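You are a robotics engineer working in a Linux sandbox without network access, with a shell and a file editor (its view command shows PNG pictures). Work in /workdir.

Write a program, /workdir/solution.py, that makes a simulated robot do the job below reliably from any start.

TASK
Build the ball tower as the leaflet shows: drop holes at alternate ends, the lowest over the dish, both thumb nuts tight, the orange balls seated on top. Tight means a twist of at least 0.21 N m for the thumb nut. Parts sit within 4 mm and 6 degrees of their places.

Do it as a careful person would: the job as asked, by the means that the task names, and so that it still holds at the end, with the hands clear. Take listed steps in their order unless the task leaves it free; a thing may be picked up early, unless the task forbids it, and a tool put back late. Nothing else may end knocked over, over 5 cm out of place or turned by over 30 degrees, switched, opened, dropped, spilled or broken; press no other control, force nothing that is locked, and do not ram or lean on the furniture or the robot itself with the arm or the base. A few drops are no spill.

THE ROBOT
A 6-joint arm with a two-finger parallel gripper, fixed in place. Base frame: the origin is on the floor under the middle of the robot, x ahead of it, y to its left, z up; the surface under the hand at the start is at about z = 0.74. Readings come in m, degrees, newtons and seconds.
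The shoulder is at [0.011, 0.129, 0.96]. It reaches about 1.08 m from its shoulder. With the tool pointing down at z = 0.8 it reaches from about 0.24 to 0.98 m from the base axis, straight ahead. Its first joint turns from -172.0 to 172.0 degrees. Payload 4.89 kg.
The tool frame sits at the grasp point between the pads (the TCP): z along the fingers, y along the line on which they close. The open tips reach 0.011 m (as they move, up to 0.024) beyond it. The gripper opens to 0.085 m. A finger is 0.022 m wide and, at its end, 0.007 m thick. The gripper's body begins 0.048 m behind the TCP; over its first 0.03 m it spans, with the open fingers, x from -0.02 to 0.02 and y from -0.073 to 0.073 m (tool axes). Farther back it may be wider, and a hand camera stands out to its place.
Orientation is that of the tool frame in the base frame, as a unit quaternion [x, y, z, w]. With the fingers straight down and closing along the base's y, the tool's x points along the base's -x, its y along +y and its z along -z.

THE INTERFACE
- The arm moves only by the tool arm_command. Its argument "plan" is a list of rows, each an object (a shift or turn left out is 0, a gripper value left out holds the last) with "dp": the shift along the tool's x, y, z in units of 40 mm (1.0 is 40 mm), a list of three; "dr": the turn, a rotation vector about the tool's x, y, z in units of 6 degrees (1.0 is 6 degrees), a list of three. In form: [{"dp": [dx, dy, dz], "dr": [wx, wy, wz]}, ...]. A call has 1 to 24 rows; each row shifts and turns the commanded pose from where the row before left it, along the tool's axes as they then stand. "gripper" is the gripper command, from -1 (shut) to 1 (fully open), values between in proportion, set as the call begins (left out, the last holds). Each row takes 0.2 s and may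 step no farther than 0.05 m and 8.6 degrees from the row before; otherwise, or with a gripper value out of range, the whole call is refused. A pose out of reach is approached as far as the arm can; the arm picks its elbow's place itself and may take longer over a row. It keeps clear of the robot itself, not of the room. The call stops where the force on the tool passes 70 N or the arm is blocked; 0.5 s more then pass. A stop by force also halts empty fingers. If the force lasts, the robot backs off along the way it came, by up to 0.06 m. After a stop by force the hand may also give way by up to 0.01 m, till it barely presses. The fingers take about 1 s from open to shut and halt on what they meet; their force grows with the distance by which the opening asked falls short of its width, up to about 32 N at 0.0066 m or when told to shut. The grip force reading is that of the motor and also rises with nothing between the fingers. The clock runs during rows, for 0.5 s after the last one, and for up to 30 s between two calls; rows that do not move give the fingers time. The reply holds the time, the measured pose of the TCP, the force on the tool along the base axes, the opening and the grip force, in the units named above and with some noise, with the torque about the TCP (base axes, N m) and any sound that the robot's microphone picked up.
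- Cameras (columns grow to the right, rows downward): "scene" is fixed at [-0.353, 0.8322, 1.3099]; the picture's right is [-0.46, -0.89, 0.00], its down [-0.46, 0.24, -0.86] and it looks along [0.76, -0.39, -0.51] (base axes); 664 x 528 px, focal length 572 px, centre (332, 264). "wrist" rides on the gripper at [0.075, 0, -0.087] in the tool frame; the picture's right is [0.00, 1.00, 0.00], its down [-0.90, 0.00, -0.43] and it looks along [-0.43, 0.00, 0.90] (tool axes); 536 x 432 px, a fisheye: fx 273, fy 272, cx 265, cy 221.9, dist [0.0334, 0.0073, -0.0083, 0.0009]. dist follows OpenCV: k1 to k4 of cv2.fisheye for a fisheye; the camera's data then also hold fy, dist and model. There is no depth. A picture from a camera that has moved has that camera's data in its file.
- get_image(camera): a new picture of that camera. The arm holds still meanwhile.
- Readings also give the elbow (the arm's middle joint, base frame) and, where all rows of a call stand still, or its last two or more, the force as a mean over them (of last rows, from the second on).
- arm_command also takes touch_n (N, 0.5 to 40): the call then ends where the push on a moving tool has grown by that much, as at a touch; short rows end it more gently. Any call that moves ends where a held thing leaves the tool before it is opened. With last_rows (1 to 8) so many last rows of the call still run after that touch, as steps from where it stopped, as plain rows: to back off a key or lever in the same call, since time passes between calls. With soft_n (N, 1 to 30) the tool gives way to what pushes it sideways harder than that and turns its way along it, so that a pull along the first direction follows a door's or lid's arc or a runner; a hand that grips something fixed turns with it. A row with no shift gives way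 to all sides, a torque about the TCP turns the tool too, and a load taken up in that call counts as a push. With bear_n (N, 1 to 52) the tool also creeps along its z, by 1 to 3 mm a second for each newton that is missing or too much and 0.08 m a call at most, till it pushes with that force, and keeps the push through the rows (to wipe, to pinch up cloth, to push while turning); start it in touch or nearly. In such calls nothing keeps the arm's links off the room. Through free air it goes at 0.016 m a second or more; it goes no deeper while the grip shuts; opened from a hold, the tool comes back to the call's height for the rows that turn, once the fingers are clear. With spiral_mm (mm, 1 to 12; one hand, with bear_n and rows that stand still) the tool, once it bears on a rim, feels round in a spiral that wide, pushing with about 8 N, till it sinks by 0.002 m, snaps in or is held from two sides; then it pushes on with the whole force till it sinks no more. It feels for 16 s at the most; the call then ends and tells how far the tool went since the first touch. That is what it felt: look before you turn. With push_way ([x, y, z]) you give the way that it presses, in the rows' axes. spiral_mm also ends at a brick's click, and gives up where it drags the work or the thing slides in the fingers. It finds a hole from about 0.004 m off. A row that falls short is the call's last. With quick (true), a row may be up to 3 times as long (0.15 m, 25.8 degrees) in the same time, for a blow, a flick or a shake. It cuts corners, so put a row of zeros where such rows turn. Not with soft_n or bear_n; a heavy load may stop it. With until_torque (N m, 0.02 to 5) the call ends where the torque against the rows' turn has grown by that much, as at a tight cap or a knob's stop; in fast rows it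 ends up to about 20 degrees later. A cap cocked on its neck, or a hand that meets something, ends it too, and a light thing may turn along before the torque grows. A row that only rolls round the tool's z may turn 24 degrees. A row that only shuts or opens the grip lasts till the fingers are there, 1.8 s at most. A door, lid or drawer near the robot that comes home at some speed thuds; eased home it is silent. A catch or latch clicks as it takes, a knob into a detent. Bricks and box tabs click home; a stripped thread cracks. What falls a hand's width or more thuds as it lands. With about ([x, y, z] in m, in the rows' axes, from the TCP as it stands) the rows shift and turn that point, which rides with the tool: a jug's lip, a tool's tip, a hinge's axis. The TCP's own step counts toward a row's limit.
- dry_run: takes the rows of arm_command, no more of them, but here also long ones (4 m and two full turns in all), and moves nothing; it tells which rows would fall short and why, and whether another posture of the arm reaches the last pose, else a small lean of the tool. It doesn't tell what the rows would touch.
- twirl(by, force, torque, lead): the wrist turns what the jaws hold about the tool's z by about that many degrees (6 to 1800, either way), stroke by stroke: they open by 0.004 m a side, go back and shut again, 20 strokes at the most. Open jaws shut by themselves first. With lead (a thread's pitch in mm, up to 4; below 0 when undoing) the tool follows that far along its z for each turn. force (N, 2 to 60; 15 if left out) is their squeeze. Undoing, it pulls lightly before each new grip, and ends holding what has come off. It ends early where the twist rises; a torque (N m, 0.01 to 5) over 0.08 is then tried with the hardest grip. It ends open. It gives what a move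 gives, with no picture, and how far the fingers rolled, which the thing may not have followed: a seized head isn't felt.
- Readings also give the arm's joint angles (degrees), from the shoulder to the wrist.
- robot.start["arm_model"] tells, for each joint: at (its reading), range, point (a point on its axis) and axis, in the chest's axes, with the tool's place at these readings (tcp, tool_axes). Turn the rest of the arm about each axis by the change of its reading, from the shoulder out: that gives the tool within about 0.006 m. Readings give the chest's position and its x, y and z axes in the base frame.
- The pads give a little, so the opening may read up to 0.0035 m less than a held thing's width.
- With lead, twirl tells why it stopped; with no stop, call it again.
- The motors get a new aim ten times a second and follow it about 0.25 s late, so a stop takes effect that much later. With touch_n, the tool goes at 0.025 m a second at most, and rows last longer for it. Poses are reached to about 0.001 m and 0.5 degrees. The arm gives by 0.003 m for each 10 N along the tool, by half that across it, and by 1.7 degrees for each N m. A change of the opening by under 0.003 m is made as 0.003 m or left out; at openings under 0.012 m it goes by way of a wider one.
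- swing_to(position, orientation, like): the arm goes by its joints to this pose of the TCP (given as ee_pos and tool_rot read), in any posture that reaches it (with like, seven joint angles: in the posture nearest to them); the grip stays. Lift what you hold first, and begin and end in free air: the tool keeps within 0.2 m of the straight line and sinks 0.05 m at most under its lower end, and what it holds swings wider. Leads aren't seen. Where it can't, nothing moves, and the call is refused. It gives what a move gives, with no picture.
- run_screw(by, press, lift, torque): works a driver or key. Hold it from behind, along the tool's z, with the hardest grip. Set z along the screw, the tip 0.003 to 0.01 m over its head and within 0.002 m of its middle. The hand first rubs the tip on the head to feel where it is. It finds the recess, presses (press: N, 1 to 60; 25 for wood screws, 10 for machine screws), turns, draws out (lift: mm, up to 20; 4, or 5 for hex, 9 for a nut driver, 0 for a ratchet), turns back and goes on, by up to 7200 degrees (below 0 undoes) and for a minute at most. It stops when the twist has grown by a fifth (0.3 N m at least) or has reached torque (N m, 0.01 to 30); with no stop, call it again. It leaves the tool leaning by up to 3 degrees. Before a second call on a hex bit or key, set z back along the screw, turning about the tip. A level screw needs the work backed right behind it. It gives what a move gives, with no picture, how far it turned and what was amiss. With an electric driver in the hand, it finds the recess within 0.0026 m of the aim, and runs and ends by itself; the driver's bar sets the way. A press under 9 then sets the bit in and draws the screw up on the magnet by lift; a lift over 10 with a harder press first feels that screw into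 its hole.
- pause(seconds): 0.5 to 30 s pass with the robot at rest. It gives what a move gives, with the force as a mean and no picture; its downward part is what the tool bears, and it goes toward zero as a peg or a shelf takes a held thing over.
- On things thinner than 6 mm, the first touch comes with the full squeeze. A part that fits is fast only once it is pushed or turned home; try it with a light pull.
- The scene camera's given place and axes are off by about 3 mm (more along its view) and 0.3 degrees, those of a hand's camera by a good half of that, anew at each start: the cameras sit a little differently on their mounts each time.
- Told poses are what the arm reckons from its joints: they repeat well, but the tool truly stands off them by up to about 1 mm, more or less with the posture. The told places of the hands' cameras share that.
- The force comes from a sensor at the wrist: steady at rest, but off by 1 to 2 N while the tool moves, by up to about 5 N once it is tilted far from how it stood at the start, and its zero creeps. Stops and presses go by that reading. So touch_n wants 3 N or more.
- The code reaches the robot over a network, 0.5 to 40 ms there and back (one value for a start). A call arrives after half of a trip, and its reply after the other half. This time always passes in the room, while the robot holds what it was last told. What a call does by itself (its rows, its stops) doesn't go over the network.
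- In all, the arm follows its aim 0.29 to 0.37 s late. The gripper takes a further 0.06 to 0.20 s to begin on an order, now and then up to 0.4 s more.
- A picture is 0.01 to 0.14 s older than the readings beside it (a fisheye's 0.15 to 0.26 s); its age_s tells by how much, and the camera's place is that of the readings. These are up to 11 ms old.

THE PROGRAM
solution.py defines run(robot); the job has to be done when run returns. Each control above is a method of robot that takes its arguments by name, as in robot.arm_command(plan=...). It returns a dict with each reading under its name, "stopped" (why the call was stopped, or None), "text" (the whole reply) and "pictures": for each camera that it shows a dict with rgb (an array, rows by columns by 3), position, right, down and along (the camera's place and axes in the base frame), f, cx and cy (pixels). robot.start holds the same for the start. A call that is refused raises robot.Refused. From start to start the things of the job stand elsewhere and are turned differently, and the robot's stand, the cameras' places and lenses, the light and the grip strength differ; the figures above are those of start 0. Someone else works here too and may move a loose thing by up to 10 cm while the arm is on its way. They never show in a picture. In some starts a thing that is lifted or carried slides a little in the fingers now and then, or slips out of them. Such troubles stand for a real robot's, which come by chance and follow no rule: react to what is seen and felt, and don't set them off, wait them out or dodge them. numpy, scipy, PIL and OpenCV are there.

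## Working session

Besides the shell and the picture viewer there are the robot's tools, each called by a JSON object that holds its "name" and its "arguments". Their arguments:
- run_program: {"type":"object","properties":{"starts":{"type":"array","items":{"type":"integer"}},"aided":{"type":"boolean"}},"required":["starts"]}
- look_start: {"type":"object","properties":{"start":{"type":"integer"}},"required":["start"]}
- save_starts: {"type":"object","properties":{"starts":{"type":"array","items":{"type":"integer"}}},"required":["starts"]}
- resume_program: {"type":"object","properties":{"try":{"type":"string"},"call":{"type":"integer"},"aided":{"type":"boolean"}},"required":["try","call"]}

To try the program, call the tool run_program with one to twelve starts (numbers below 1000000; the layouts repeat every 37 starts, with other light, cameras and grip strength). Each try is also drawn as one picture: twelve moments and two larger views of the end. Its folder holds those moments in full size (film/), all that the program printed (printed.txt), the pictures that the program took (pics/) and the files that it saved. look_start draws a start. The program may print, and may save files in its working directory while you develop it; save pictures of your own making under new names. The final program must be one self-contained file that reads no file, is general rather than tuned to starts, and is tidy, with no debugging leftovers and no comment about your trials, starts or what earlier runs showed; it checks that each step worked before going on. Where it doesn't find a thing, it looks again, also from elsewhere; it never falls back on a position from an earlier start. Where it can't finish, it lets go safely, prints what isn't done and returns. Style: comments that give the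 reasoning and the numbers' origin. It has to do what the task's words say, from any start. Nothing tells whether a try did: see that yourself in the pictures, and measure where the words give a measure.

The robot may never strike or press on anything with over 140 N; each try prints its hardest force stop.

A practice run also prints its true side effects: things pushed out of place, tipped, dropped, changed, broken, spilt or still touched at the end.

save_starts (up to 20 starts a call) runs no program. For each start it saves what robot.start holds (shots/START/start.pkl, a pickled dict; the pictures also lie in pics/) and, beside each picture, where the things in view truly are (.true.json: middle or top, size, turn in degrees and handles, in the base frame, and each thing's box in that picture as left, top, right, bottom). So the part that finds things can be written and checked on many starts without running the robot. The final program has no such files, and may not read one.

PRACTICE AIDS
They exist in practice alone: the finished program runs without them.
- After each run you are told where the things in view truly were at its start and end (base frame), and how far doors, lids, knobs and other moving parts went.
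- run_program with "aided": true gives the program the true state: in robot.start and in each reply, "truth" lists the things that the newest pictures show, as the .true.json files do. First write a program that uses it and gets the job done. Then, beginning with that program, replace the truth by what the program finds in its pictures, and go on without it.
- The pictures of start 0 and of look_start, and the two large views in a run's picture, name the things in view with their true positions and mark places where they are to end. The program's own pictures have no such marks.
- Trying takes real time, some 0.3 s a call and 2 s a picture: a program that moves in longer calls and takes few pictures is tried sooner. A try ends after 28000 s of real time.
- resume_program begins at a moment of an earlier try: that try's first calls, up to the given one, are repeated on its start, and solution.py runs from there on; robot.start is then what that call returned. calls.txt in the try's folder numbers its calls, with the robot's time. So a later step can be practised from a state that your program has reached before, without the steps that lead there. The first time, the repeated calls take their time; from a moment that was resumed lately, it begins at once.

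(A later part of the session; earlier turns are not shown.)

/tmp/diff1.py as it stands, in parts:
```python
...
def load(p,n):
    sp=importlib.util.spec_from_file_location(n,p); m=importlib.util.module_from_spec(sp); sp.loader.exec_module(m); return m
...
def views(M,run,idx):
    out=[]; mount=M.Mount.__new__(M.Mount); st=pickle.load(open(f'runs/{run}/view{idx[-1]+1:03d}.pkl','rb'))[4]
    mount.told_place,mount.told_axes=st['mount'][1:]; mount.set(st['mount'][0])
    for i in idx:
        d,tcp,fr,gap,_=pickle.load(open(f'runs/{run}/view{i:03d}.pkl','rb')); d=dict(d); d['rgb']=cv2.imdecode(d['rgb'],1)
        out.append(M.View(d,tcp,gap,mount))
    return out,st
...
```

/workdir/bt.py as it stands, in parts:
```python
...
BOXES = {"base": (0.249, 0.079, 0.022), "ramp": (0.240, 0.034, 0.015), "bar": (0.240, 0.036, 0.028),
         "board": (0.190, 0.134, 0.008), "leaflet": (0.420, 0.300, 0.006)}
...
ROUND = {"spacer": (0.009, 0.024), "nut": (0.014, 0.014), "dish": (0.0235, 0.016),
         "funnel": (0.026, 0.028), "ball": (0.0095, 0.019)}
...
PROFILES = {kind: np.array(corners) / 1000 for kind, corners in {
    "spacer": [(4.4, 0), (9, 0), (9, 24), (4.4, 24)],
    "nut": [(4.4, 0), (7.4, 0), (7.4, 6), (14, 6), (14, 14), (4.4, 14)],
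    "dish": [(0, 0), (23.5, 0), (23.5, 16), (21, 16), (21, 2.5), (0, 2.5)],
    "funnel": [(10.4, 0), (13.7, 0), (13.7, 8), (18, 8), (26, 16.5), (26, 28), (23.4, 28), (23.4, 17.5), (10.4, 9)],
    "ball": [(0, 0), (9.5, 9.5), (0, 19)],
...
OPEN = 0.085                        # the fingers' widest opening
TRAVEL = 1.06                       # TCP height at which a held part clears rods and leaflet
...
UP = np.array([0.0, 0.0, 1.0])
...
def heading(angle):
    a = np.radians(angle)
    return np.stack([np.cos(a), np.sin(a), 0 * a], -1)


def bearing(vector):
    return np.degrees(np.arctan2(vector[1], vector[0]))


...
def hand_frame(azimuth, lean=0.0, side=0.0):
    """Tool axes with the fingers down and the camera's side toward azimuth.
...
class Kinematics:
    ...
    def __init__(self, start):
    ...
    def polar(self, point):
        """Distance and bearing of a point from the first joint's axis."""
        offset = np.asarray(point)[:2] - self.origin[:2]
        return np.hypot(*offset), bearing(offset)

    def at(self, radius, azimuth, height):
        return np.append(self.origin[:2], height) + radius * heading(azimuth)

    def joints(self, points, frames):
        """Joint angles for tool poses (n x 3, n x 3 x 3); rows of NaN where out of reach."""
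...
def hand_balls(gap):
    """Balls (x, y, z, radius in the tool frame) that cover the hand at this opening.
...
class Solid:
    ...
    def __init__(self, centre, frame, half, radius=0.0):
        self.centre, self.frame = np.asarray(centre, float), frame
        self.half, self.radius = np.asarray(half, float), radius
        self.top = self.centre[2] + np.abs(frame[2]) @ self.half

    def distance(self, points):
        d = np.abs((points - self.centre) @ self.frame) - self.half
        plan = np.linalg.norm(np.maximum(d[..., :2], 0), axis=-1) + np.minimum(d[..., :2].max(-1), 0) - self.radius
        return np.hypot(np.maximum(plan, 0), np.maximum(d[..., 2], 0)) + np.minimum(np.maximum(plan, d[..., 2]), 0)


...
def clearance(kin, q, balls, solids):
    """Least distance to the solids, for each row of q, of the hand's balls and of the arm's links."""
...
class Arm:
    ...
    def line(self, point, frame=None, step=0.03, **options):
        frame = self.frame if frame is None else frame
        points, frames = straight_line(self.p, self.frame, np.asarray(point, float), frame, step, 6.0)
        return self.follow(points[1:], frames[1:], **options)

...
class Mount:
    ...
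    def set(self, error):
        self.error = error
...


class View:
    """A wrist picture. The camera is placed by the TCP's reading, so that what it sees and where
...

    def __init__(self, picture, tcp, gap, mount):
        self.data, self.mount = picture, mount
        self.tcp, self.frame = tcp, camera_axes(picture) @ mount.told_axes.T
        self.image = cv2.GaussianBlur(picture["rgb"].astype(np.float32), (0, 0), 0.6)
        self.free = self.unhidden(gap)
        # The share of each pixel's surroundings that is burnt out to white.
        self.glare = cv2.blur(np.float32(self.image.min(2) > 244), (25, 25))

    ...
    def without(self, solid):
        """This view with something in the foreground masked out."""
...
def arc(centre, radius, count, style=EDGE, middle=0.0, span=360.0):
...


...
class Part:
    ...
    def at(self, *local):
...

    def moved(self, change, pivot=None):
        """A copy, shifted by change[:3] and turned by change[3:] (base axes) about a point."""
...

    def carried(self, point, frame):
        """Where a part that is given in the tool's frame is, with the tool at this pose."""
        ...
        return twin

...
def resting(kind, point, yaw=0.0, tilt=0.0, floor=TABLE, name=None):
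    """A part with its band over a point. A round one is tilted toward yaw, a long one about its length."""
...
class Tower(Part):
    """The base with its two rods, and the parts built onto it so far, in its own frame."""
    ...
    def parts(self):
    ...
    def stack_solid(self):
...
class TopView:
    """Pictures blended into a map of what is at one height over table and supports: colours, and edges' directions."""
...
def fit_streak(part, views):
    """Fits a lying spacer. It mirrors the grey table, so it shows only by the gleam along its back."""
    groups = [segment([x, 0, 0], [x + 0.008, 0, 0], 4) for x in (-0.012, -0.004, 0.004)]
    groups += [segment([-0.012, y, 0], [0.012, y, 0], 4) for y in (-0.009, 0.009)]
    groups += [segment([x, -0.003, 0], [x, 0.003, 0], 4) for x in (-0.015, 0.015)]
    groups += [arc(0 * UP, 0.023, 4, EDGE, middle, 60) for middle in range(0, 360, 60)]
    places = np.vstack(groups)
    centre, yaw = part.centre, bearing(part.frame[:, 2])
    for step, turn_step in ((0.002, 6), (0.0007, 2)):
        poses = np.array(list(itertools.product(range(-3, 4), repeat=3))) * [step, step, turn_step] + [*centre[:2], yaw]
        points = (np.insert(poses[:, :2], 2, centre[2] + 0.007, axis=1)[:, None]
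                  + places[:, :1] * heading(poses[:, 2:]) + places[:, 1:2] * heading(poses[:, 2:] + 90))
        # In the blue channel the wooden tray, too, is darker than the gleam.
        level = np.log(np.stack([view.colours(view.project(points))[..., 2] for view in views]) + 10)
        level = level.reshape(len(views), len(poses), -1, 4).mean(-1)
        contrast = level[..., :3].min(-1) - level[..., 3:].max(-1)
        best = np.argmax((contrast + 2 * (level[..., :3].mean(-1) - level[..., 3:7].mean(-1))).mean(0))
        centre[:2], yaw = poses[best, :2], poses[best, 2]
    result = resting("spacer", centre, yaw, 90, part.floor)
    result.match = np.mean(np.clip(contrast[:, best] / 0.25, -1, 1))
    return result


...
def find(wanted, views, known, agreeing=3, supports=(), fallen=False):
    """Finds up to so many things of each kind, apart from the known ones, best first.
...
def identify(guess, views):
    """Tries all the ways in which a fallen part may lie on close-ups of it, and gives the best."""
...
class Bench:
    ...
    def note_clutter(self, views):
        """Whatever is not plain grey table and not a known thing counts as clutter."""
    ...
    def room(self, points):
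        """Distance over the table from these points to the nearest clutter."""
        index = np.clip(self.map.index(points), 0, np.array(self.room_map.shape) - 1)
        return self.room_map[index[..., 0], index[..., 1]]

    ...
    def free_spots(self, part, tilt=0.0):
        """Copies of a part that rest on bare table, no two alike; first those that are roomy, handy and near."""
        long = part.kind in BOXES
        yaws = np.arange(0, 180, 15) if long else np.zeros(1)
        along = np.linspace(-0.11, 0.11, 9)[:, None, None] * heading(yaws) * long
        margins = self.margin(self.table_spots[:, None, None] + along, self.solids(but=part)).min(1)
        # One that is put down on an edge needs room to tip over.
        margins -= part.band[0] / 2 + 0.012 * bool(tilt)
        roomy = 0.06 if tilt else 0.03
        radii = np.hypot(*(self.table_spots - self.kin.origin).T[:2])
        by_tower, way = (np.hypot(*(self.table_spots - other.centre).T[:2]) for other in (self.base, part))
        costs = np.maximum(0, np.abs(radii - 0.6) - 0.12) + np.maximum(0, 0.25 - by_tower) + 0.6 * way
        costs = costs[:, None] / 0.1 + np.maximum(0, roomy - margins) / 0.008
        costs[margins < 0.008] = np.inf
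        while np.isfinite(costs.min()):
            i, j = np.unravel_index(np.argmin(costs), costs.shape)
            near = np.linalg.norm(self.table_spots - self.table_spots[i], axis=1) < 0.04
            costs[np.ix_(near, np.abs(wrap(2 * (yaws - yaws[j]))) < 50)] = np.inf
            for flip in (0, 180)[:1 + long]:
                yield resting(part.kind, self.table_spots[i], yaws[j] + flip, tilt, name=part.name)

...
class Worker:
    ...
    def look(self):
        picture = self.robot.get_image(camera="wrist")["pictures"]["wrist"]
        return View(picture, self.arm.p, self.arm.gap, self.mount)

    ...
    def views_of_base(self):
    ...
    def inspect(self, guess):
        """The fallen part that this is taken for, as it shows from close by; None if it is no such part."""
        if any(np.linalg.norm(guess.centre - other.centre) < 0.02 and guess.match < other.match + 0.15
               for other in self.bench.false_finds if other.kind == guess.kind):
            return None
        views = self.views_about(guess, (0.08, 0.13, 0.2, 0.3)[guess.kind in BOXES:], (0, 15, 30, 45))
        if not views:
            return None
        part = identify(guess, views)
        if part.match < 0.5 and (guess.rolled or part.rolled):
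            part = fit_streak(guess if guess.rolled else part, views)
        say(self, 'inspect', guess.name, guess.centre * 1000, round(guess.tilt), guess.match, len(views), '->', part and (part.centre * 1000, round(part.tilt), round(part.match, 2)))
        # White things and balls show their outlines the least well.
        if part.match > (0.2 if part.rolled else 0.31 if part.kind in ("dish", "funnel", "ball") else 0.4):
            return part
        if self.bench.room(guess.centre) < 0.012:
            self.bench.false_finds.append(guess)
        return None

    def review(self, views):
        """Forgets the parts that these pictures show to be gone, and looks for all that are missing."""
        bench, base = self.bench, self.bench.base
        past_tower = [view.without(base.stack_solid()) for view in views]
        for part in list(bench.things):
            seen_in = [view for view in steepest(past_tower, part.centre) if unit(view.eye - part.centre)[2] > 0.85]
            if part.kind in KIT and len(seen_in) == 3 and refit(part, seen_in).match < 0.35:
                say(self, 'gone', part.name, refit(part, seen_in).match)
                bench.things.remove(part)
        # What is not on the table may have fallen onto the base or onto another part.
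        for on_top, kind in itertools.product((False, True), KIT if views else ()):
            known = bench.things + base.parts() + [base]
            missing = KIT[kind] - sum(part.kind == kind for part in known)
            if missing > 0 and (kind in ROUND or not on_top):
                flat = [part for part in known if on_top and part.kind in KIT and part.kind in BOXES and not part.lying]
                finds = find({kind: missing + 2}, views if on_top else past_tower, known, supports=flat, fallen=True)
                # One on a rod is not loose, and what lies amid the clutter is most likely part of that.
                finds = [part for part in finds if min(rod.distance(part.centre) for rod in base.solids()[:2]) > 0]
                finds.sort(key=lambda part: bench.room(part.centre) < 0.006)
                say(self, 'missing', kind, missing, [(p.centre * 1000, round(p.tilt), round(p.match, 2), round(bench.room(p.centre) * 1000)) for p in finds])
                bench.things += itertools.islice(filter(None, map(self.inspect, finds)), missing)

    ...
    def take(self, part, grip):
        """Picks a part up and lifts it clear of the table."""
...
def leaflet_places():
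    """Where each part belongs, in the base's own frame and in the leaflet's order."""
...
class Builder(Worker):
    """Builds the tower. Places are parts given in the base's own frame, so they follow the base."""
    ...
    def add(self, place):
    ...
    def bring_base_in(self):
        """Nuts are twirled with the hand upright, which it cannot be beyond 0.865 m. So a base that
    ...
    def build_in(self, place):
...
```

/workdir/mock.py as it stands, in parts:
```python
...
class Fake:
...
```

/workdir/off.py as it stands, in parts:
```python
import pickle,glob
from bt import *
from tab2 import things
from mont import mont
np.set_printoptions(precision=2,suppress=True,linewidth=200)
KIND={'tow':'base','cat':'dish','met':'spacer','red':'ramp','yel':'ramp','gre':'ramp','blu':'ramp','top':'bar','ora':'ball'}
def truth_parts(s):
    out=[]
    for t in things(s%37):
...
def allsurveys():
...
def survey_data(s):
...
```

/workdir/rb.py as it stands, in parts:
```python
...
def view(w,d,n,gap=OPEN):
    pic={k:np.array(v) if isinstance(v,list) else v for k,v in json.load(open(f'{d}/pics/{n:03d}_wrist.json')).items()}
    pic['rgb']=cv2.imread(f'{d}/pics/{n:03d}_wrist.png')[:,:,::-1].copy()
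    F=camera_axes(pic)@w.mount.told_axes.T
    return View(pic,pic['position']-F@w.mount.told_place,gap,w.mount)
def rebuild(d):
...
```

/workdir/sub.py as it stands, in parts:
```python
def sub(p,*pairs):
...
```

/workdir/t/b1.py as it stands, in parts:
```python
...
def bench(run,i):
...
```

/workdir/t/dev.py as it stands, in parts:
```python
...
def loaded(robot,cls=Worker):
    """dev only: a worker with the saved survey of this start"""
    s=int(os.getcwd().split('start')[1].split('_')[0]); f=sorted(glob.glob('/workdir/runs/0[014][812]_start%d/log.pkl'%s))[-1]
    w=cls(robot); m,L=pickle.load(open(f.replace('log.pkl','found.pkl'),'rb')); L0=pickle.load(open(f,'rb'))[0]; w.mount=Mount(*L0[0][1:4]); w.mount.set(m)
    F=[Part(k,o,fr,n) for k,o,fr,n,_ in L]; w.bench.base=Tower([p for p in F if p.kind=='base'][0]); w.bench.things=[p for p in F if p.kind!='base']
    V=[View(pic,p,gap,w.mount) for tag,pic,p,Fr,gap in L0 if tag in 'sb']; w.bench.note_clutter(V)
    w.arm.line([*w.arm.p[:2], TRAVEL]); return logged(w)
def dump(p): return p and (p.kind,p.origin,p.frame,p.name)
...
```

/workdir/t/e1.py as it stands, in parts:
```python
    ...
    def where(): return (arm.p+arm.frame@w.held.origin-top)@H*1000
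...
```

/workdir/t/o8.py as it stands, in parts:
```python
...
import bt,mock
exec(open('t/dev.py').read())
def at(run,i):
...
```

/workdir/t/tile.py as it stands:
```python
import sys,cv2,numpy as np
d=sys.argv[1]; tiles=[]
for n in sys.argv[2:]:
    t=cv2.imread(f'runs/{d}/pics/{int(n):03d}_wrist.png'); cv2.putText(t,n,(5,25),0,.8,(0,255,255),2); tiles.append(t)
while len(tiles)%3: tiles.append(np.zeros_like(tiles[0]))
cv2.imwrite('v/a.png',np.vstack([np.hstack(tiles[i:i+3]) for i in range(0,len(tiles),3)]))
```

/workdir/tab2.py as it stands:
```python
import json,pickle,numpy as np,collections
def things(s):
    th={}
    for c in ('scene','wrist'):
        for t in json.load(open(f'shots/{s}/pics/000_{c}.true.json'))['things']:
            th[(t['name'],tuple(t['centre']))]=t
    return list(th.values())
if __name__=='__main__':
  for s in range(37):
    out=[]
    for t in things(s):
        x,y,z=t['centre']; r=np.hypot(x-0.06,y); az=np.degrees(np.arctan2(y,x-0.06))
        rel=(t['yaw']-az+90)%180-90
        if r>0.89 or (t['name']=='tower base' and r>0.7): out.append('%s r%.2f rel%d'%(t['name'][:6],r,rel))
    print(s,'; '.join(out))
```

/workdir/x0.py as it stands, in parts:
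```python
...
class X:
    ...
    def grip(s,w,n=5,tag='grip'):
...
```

View /workdir/v/a.png

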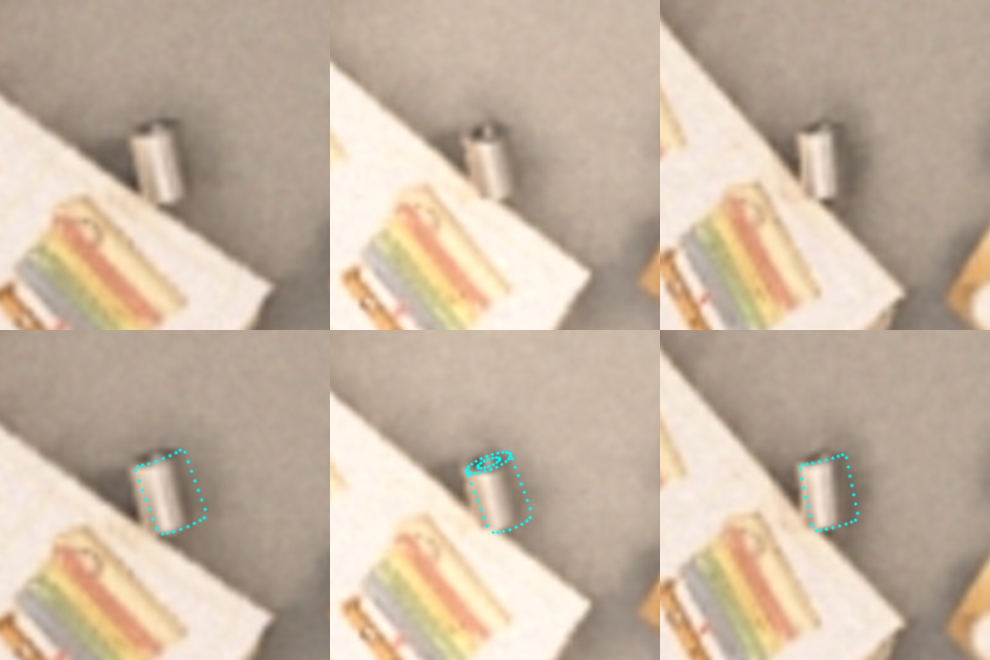

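View /workdir/v/b.png

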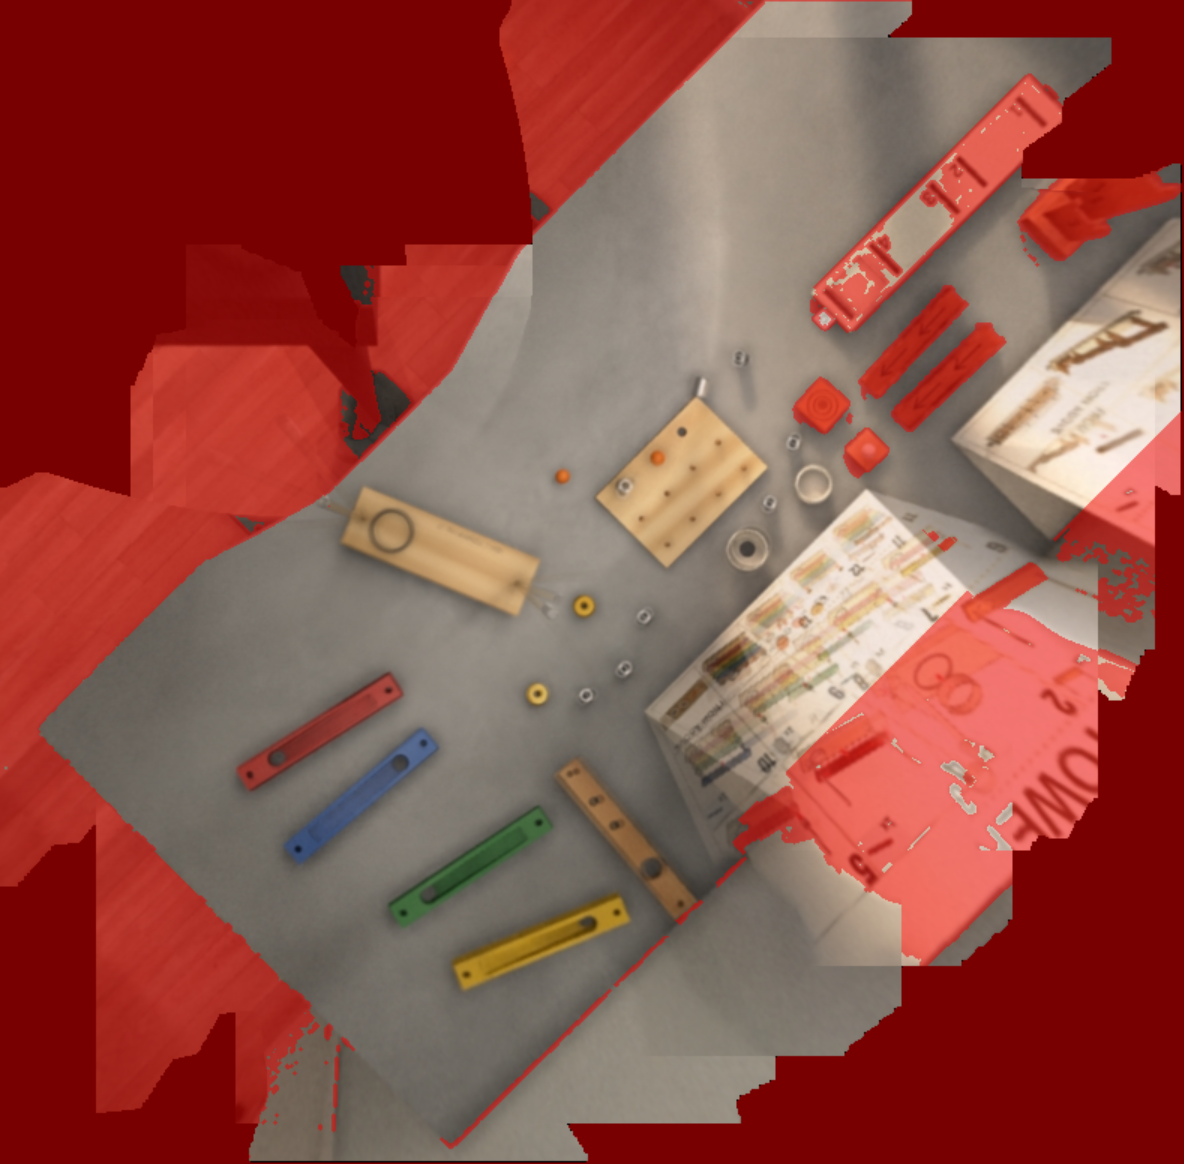

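```bash
cd /workdir && grep -h -o 'inspect [a-z]* \[[^]]*\] *-\?[0-9]* [0-9.-]* [0-9] -> .*|' runs/05*/printed.txt runs/04[5-9]*/printed.txt | sed 's/array//; s/  */ /g' | grep spacer | awk '{print}' | cut -c1-130 | tail -70
cat > t/r5.py <<'E'
import sys; sys.path.insert(0,'/workdir')
from rb import *
d='runs/072_start213'; w=rebuild(d); b=w.bench
b.base.built=leaflet_places()[:11]; b.things=[p for p in b.things if p.kind!='spacer' and p.name not in('red','yellow','green','dish')]
V=[view(w,d,n) for n in (618,620,622,624,626,628,630)]; V=[v.without(b.base.stack_solid()) for v in V]
g=find({'spacer':3},V,b.things+b.base.parts()+[b.base],fallen=True); print([(p.centre,p.tilt,p.match,b.room(p.centre)) for p in g])
C=[view(w,d,n) for n in (643,645,647,650)]
for x in g:
    if x.rolled:
        p=identify(x,C); print(x.centre,p.centre,p.tilt,p.match,fit_streak(x,C).match)
E
python3 t/r5.py
```

```text
inspect spacer [ 479.73 -186.88 752. ] 0 0.88 4 -> None |
inspect spacer [829.46 2.52 752. ] 0 0.56 4 -> None |
inspect spacer [845.66 -14.27 749. ] 90 0.5756753 4 -> (([840.96, -11.57, 749. ]), 90, -0.47) |
inspect spacer [ 479.73 -186.88 752. ] 0 0.88 4 -> (([ 479.53, -186.93, 752. ]), 0, 0.51) |
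inspect spacer [567.75 288.76 891. ] 0 0.79 4 -> (([567.97, 288.67, 891. ]), 0, 0.53) |
inspect spacer [133.09 699.66 752. ] 0 0.83 4 -> (([132.87, 699.84, 752. ]), 0, 0.64) |
inspect spacer [426.92 318.54 749. ] 90 0.9230735 4 -> (([426.22, 318.54, 749. ]), 90, 0.71) |
inspect spacer [632.41 341.45 752. ] 0 0.84 4 -> (([632.18, 341.79, 752. ]), 0, 0.65) |
inspect spacer [280.57 570.22 749. ] 90 0.9736474 3 -> (([279.87, 570.92, 749. ]), 90, 0.68) |
inspect spacer [455.07 529.76 752. ] 0 0.88 4 -> (([455.3 , 529.96, 752. ]), 0, 0.52) |
inspect spacer [976.61 803.79 752. ] 0 0.53 4 -> (([977.22, 799.4 , 749. ]), 90, -0.76) |
inspect spacer [797.98 981.07 752. ] 0 0.38 4 -> (([806.92, 975.66, 749. ]), 90, -0.31) |
inspect spacer [ 41.55 1006.21 752. ] 0 0.44 4 -> (([ 38.2 , 1001.43, 752.86]), 90, -0.48) |
inspect spacer [377.84 557.2 749. ] 90 0.5534045 4 -> (([376.54, 556.5 , 749. ]), 90, 0.65) |
inspect spacer [465.86 567.92 752. ] 0 0.89 4 -> (([465.32, 568.11, 752. ]), 0, 0.58) |
inspect spacer [665.84 429.97 752. ] 0 0.88 4 -> (([666.21, 429.78, 752. ]), 0, 0.61) |
inspect spacer [547.46 476.95 752. ] 0 0.87 4 -> (([547.05, 477.12, 752. ]), 0, 0.53) |
inspect spacer [578.04 543.52 749. ] 90 0.7849083 3 -> (([578.04, 544.22, 749. ]), 90, 0.91) |
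inspect spacer [488.64 473.62 757. ] 90 0.6949043 4 -> (([488.54, 473.95, 757. ]), 90, 0.52) |
inspect spacer [563.98 323.05 749. ] 90 0.6484998 4 -> (([563.28, 323.75, 749. ]), 90, 0.45) |
[(array([0.51, 0.36, 0.75]), np.float64(0.0), np.float64(0.4516093589341882), np.float64(0.30829855659733474)), (array([-0.06,  0.89,  0.75]), np.float64(0.0), np.float64(0.3512746851928431), np.float64(0.0)), (array([0.1 , 0.72, 0.75]), np.float64(89.99999999999999), np.float32(0.57353973), np.float64(0.0))]
[0.1  0.72 0.75] [0.1  0.72 0.75] 89.99999999999999 0.2099982930548944 0.42466307
```

```bash
cd /workdir && ls -t t/ | head -60 | tr '\n' ' '; grep -l 'random\|rng' t/*.py *.py | tr '\n' ' '
```

```text
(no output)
```

```bash
cd /workdir
python3 - <<'E'
from sub import sub
sub('src/c_vision.py',
('''    def __init__(self, picture, tcp, gap, mount):
        self.data, self.mount = picture, mount
''','''    def __init__(self, picture, tcp, gap, mount, bench):
        self.data, self.mount, self.bench = picture, mount, bench
'''))
sub('src/d_find.py',
('''    centre, yaw = part.centre, bearing(part.frame[:, 2])
    for step''','''    centre, yaw, bench = part.centre, bearing(part.frame[:, 2]), views[0].bench
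    others = [solid for solid in bench.solids() if 0 < solid.distance(centre) < 0.045]
    for step'''),
('''        level = level.reshape(len(views), len(poses), -1, 4).mean(-1)
''','''        if 0.003 < bench.margin(centre, others) < 0.045:
            # It may have rolled up against something white, which then counts as no brighter than the table.
            covered = (bench.margin(points, others) < 0.008) & (np.arange(len(places)) >= 12)
            level = np.where(covered, np.minimum(level, np.median(level, (1, 2), keepdims=True)), level)
        level = level.reshape(len(views), len(poses), -1, 4).mean(-1)
'''))
sub('src/e_bench.py',
('''        index = np.clip(self.map.index(points), 0, np.array(self.room_map.shape) - 1)
''','''        if self.map is None:
            return np.full(points.shape[:-1], np.inf)
        index = np.clip(self.map.index(points), 0, np.array(self.room_map.shape) - 1)
'''),
('''        radii = np.hypot(*(self.table_spots - self.kin.origin).T[:2])
''','''        offsets = self.table_spots - self.kin.origin
        radii = np.hypot(*offsets.T[:2])
'''),
('''        costs = costs[:, None] / 0.1 + np.maximum(0, roomy - margins) / 0.008
''','''        # Behind the tower, the forearm would be in the way.
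        q = self.kin.joints(self.table_spots + 0.03 * UP, [hand_frame(way) for way in bearing(-offsets.T)])
        _, arm = clearance(self.kin, q, hand_balls(OPEN)[:1], self.base.solids())
        costs += 8 * np.maximum(0, 0.03 - np.nan_to_num(arm))
        costs = costs[:, None] / 0.1 + np.maximum(0, roomy - margins) / 0.008
'''))
sub('src/f_work.py',
('View(picture, self.arm.p, self.arm.gap, self.mount)','View(picture, self.arm.p, self.arm.gap, self.mount, self.bench)'),
('''        # White things and balls show their outlines the least well.
        if part.match > (0.2 if part.rolled else 0.31 if part.kind in ("dish", "funnel", "ball") else 0.4):
            return part
        if self.bench.room(guess.centre) < 0.012:
            self.bench.false_finds.append(guess)
        return None
''','''        # White things and balls show their outlines the least well.
        least = 0.2 if part.rolled else 0.31 if part.kind in ("dish", "funnel", "ball") else 0.4
        # What lies where the clutter was from the start is most likely part of that. So it has to
        # match well, and it gets only this one chance.
        room = self.bench.room(guess.centre)
        sound = part.match > (0.55 if room < 0.003 else least)
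        if room < (0.003 if sound else 0.012):
            self.bench.false_finds.append(guess)
        return part if sound else None
'''),
('''        past_tower = [view.without(base.stack_solid()) for view in views]
''','''        past_tower = views
        for solid in [base.stack_solid()] + [part.solid() for part in base.parts()[-2:] if part.kind == "spacer"]:
            past_tower = [view.without(solid) for view in past_tower]
'''))
sub('rb.py',('gap,w.mount)','gap,w.mount,w.bench)'))
sub('off.py',('from bt import *','''from bt import *
import bt as _bt
class _NoBench:
    def solids(s): return []
    def margin(s,p,o): return 1
_init=View.__init__
View.__init__=lambda s,a,b,c,d,e=_NoBench(): _init(s,a,b,c,d,e)'''))
sub('t/dev.py',('View(pic,p,gap,w.mount)','View(pic,p,gap,w.mount,w.bench)'))
E
./build.sh t/dev.py t/e9.py; cp final_072.py solution.py; python3 t/r4.py | tail -4; python3 t/r5.py; python3 t/r3.py | head -6
```

```text
[(array([0.51, 0.36, 0.75]), np.float64(0.0), np.float64(0.4668352098332168), np.float64(0.30829855659733474)), (array([0.38, 0.73, 0.75]), np.float64(89.99999999999999), np.float32(0.8719921), np.float64(0.05099019513592785)), (array([0.14, 0.76, 0.75]), np.float64(89.99999999999999), np.float32(0.66676646), np.float64(0.0))]
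0 0.0010012139831001344 120
[0.38 0.73 0.75] 0.8719921 0.054037024344425186
[0.39 0.73 0.75] 0.5854471382133123
[(array([0.51, 0.36, 0.75]), np.float64(0.0), np.float64(0.4516093589341882), np.float64(0.30829855659733474)), (array([-0.06,  0.89,  0.75]), np.float64(0.0), np.float64(0.3512746851928431), np.float64(0.0)), (array([0.38, 0.73, 0.75]), np.float64(89.99999999999999), np.float32(0.9321391), np.float64(0.05099019513592785))]
[0.38 0.73 0.75] [0.38 0.73 0.75] 89.99999999999999 0.0 0.016709328
0 96 0.0 [array([0.4 , 0.64, 0.74]), array([0.41, 0.68, 0.74]), array([0.37, 0.68, 0.74]), array([0.42, 0.6 , 0.74])]
None
42 96 42.0 [array([0.72, 0.36, 0.74]), array([0.7 , 0.32, 0.74]), array([0.74, 0.32, 0.74]), array([0.72, 0.28, 0.74])]
(np.float64(7.249740576606199), array([0.58, 0.59, 0.77]), np.float64(0.036))
0.006646244539108591
504 [0.55 0.36 1.02] -162.19574039844983
```

```bash
cd /workdir && cat > mc.py <<'E'
"""Planning only: a part falls somewhere at some stage; can it be built in? usage: mc.py seed trials [kinds]"""
import sys,time,os,copy,bt,mock
from off import *
from mock import Fake,V,same
def setup(s):
    f='/tmp/mc_%d.pkl'%s; st=pickle.load(open(f'shots/{s%37}/start.pkl','rb')); r=Fake(st); w=Builder(r); r.w=w; w.now=''; b=w.bench
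    if not os.path.exists(f):
        Vs,F=survey_data(s); b.base=Tower([p for p in F if p.kind=='base'][0]); b.things=[p for p in F if p.kind!='base']; b.note_clutter(Vs)
        m=(b.map.corner,b.map.cell,b.map.height,np.float32(b.room_map),b.table_spots); ideal(w); stages=[]; w.arm.line([*w.arm.p[:2],TRAVEL]); w.bring_base_in()
        for place in leaflet_places():
            before=list(b.things); w.build_in(place); gone=[p for p in before if p not in b.things][0]
            stages.append((copy.deepcopy(b.things),gone))
        base=Tower(b.base); pickle.dump((m,base,stages),open(f,'wb')); return setup(s)
    m,b.base,stages=pickle.load(open(f,'rb')); b.map=TopView.__new__(TopView); b.map.supports=(); b.map.corner,b.map.cell,b.map.height,b.room_map,b.table_spots=m
    ideal(w); w.arm.line([*w.arm.p[:2],TRAVEL+.05]); return w,stages
def ideal(w):
    def look():
        v=V(); v.tcp,v.frame=w.arm.p,w.arm.frame; return v
    w.look=look; w.find_base=lambda: w.views_of_base(); bt.fit=bt.refit=same; bt.find=lambda *a,**k:[]; bt.say=lambda *a,**k:0
    w.inspect=lambda g:g; w.steps=[]; lg=w.let_go; take=w.take
    def let_go(rise):
        w.last=w.held and w.held.carried(w.arm.p,w.arm.frame); lg(rise)
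    def review(views):
        p=w.last; w.last=None
        if p and p.kind in BOXES:
            w.bench.things.append(resting(p.kind,p.centre,p.yaw,180 if abs(p.tilt)>100 else 0,name=p.name))
    def t(part,grip): w.steps.append('%d/%d'%(part.tilt,np.degrees(np.arcsin(grip.frame[2,0])))); take(part,grip)
    w.last=None; w.let_go,w.review,w.take=let_go,review,t; w.views_round=lambda p:[]
def gap_of(b,p):
    """least distance of the part's surface from other things"""
    if p.kind in ROUND: pts=p.at(np.vstack([arc(z*UP,r,24)[:,:3] for r,z in PROFILES[p.kind]]))
    else: pts=p.at(np.array([(x,s*r,z) for x in np.linspace(-.12,.12,25) for r,z in PROFILES[p.kind] for s in (-1,0,1)]))
    pts=np.vstack([pts,p.centre]); D=[(s.distance(pts).min(),n) for s,n in [(q.solid(),q.name) for q in b.things]+[(s,'tower') for s in b.base.solids()]]+[(b.room(pts).min()-.001,'clutter')]
    return min(D)
def fall(rng,w,gone):
    b=w.bench; kind=gone.kind
    for _ in range(200):
        t=rng.choice([0,rng.random(),rng.random(),.8]); pt=gone.centre+t*(b.base.origin-gone.centre)+rng.normal(0,.02,3)
        tilt=rng.choice({'spacer':[90,90,90,0],'nut':[0,42,42,180],'dish':[0,0,180],'funnel':[0,53,53,180],'ball':[0],'ramp':[0,0,0,0,90,-90,180],'bar':[0,66,-66,90,180]}[kind])
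        p=resting(kind,pt,rng.uniform(0,360) if kind in ROUND else gone.yaw+rng.normal(0,40),tilt,name=gone.name)
        if gap_of(b,p)[0]>0: break
    else: return None,None
    way=heading(rng.uniform(0,360)); hit='free'
    for _ in range(int(rng.exponential(.12 if tilt%180 or kind=='ball' else .03)/.002*(1 if kind in ROUND else .2))):
        q=p.moved(np.append(.002*way,0*UP)); g=gap_of(b,q)
        if g[0]<0: hit=g[1]; break
        p=q
    return p,hit
def trial(seed,kinds=None,verbose=False):
    rng=np.random.default_rng(seed); s=rng.choice(sorted(allsurveys())); w,stages=setup(int(s)); L=leaflet_places()
    k=rng.choice([i for i in range(len(L)) if not kinds or L[i].kind in kinds]); b=w.bench; b.base.built=L[:k]; b.things,gone=stages[k]
    p,hit=fall(rng,w,gone)
    if p is None: return
    # the fallen one has to be used at last, so the others of its name are left out of the choice
    b.things.append(p); others=[q for q in b.things if q.name==p.name and q is not p]
    for q in others: q.name='other'
    w.fallen,w.place=p,L[k]
    if verbose: return w
    t0=time.time()
    try: w.add(L[k]); res='ok'
    except Failed as e: res='FAILED '+str(e)
    print(seed,'L%d'%(s%37),'k%d'%k,p.name,round(p.tilt),hit,'r%.2f'%w.kin.polar(p.centre)[0],((p.centre-b.base.origin)@b.base.frame*1000).round()[:2],res,'%.0fs'%(time.time()-t0),*w.steps,*sorted(set(w.robot.notes)),flush=True)
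if __name__=='__main__':
    if sys.argv[1]=='prep':
        for s in sorted(allsurveys())[int(sys.argv[2])::2]: setup(s)
    else:
        for seed in eval(sys.argv[1]): trial(seed,sys.argv[2:])
E
export OMP_NUM_THREADS=1 OPENBLAS_NUM_THREADS=1; time (python3 mc.py prep 0 & python3 mc.py prep 1; wait); ls /tmp/mc_*.pkl | wc -l
```

```text
38
real	5m16.335s
user	10m13.075s
sys	0m1.433s
```

```bash
cd /workdir && export OMP_NUM_THREADS=1 OPENBLAS_NUM_THREADS=1; time (timeout 400 python3 mc.py "range(0,400,2)" > /tmp/mc0.txt 2>&1 & timeout 400 python3 mc.py "range(1,400,2)" > /tmp/mc1.txt 2>&1; wait); cat /tmp/mc[01].txt | wc -l; cat /tmp/mc[01].txt | grep -v ' ok ' | cut -c1-170; cat /tmp/mc[01].txt | grep ' ok ' | grep 'near\|short\|REF' | cut -c1-170 | head
```

```text
211
8 L26 k6 yellow 180 free r1.00 [-289.  313.] FAILED the yellow cannot be gripped so that it can be built in 23s 180/45 180/38 180/38 180/37 180/37 180/37 180/37
10 L28 k18 funnel 180 free r0.72 [-364. -157.] FAILED the funnel lies where the hand cannot get at it 4s
14 L13 k15 nut 180 free r0.65 [54. 79.] FAILED the nut lies where the hand cannot get at it 2s
50 L28 k14 nut 180 free r0.69 [-204.  145.] FAILED the nut lies where the hand cannot get at it 3s
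52 L36 k11 spacer 90 tower r0.79 [133. -19.] FAILED the spacer lies where the hand cannot get at it 2s
64 L18 k17 ball 0 free r0.66 [169. 319.] FAILED the ball lies where the hand cannot get at it 8s
78 L26 k7 spacer 0 tower r0.72 [-127.   24.] FAILED the spacer lies where the hand cannot get at it 2s
80 L34 k13 bar 90 free r0.79 [142.  76.] FAILED the bar cannot be gripped so that it can be built in 16s 89/-19 180/-38 180/38 180/38 180/38 180/38 180/38
84 L23 k13 bar 90 tower r0.88 [101. 132.] FAILED the bar cannot be gripped so that it can be built in 14s 89/10 180/-38 180/-38 180/-38 180/-38 180/-38 180/-38
100 L28 k15 nut 180 free r0.50 [-116.  -82.] FAILED the nut lies where the hand cannot get at it 2s
114 L16 k13 bar 90 free r0.99 [-190.  240.] FAILED the bar cannot be gripped so that it can be built in 17s 89/-9 180/-38 180/-38 180/-38 180/38 180/38 180/38 near -0/88@
126 L4 k0 dish 180 free r0.88 [-326.   92.] FAILED the dish lies where the hand cannot get at it 5s
134 L28 k18 funnel 180 free r0.55 [-165.  -81.] FAILED there is no clear way to [0.66 0.32 0.83] 5s 180/-45
166 L35 k13 bar 66 free r0.79 [202. 189.] FAILED the bar cannot be gripped so that it can be built in 19s 66/0 180/-38 180/0 180/-38 180/-38 180/38 180/38
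178 L20 k14 nut 180 free r0.84 [251. -21.] FAILED the nut lies where the hand cannot get at it 2s
184 L7 k0 dish 180 free r0.71 [-168. -138.] FAILED the dish lies where the hand cannot get at it 4s
194 L35 k16 ball 0 free r0.65 [-235.   46.] FAILED the ball lies where the hand cannot get at it 10s
206 L19 k16 ball 0 clutter r0.30 [ 141. -288.] FAILED there is no clear way to [0.16 0.29 0.83] 3s 0/0
210 L3 k13 bar 66 free r0.91 [ -48. -239.] FAILED the bar cannot be gripped so that it can be built in 19s 66/0 180/38 180/38 180/38 180/38 180/38 180/38
220 L29 k16 ball 0 free r0.61 [-167. -347.] FAILED the ball lies where the hand cannot get at it 10s
27 L0 k13 bar -66 clutter r0.80 [ 99. 162.] FAILED the bar cannot be gripped so that it can be built in 17s -66/0 180/-38 180/38 180/38 180/38 180/38 180/38
29 L35 k0 dish 180 free r0.75 [-244.  152.] FAILED the dish lies where the hand cannot get at it 6s
35 L9 k6 yellow 180 free r0.85 [-168.  240.] FAILED the yellow cannot be gripped so that it can be built in 26s 180/37 180/-38 180/-38 180/38 180/38 180/38 180/38
37 L16 k13 bar 90 free r0.96 [-158.  232.] FAILED the bar cannot be gripped so that it can be built in 17s 89/0 180/-38 180/-38 180/-38 180/38 180/38 180/38 near 2/115@
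41 L24 k18 funnel 180 free r0.71 [-163.  -48.] FAILED the funnel lies where the hand cannot get at it 3s
45 L35 k10 spacer 0 tower r0.61 [-10.  40.] FAILED the spacer lies where the hand cannot get at it 2s
49 L5 k6 yellow 180 free r0.79 [245.  51.] FAILED the yellow cannot be gripped so that it can be built in 28s 180/-38 180/37 180/0 180/-38 180/37 180/0 180/-38
51 L10 k17 ball 0 free r0.72 [-249.   61.] FAILED the ball lies where the hand cannot get at it 10s
53 L27 k0 dish 180 free r0.77 [-372.  232.] FAILED the dish lies where the hand cannot get at it 5s
89 L32 k10 spacer 90 leaflet r0.91 [-306.  263.] FAILED the spacer cannot be gripped so that it can be built in 13s 89/-10 89/0 89/0 89/0 89/0 89/0 89/0 near 2/31@
97 L13 k12 blue 180 free r0.63 [188.  27.] FAILED the blue cannot be gripped so that it can be built in 17s 180/38 180/38 180/38 180/38 180/38 180/38 180/38
99 L36 k9 green 180 free r0.64 [ -43. -136.] FAILED the green cannot be gripped so that it can be built in 21s 180/-38 180/-38 180/-38 180/-38 180/-38 180/-38 180/-38
109 L20 k10 spacer 90 nut r0.84 [250. -18.] FAILED the spacer cannot be gripped so that it can be built in 14s 89/10 89/0 89/0 89/0 89/0 89/0 89/0
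163 L14 k15 nut 180 free r0.75 [-203.  158.] FAILED the nut lies where the hand cannot get at it 3s
165 L21 k8 spacer 0 tower r0.65 [ 81. -40.] FAILED the spacer lies where the hand cannot get at it 2s
169 L34 k9 green 180 free r0.60 [ 240. -193.] FAILED the green cannot be gripped so that it can be built in 18s 180/38 180/38 180/38 180/38 180/38 180/38 180/38
18 L33 k7 spacer 90 free r0.77 [-201. -178.] ok 2s 89/-26 0/0 near -2/55@
28 L24 k16 ball 0 tower r0.55 [ -4. -50.] ok 10s 0/65 0/0 near 1/54@
162 L19 k1 spacer 90 free r0.37 [  82. -131.] ok 2s 89/-26 0/0 near -2/66@
174 L7 k17 ball 0 tower r0.49 [ 38. -49.] ok 10s 0/65 0/0 near 1/53@
176 L1 k17 ball 0 leaflet r0.88 [-107. -250.] ok 0s 0/48 near 2/23@
190 L4 k10 spacer 90 tower r0.79 [131.  52.] ok 2s 89/-26 0/0 near -2/52@
17 L27 k16 ball 0 tower r0.58 [-134.  -13.] ok 11s 0/65 0/0 near 1/42@
181 L25 k14 nut 42 board r0.78 [-164.  100.] ok 1s 42/19 0/0 near 0/60@
real	6m40.013s
user	13m12.020s
sys	0m1.474s
```

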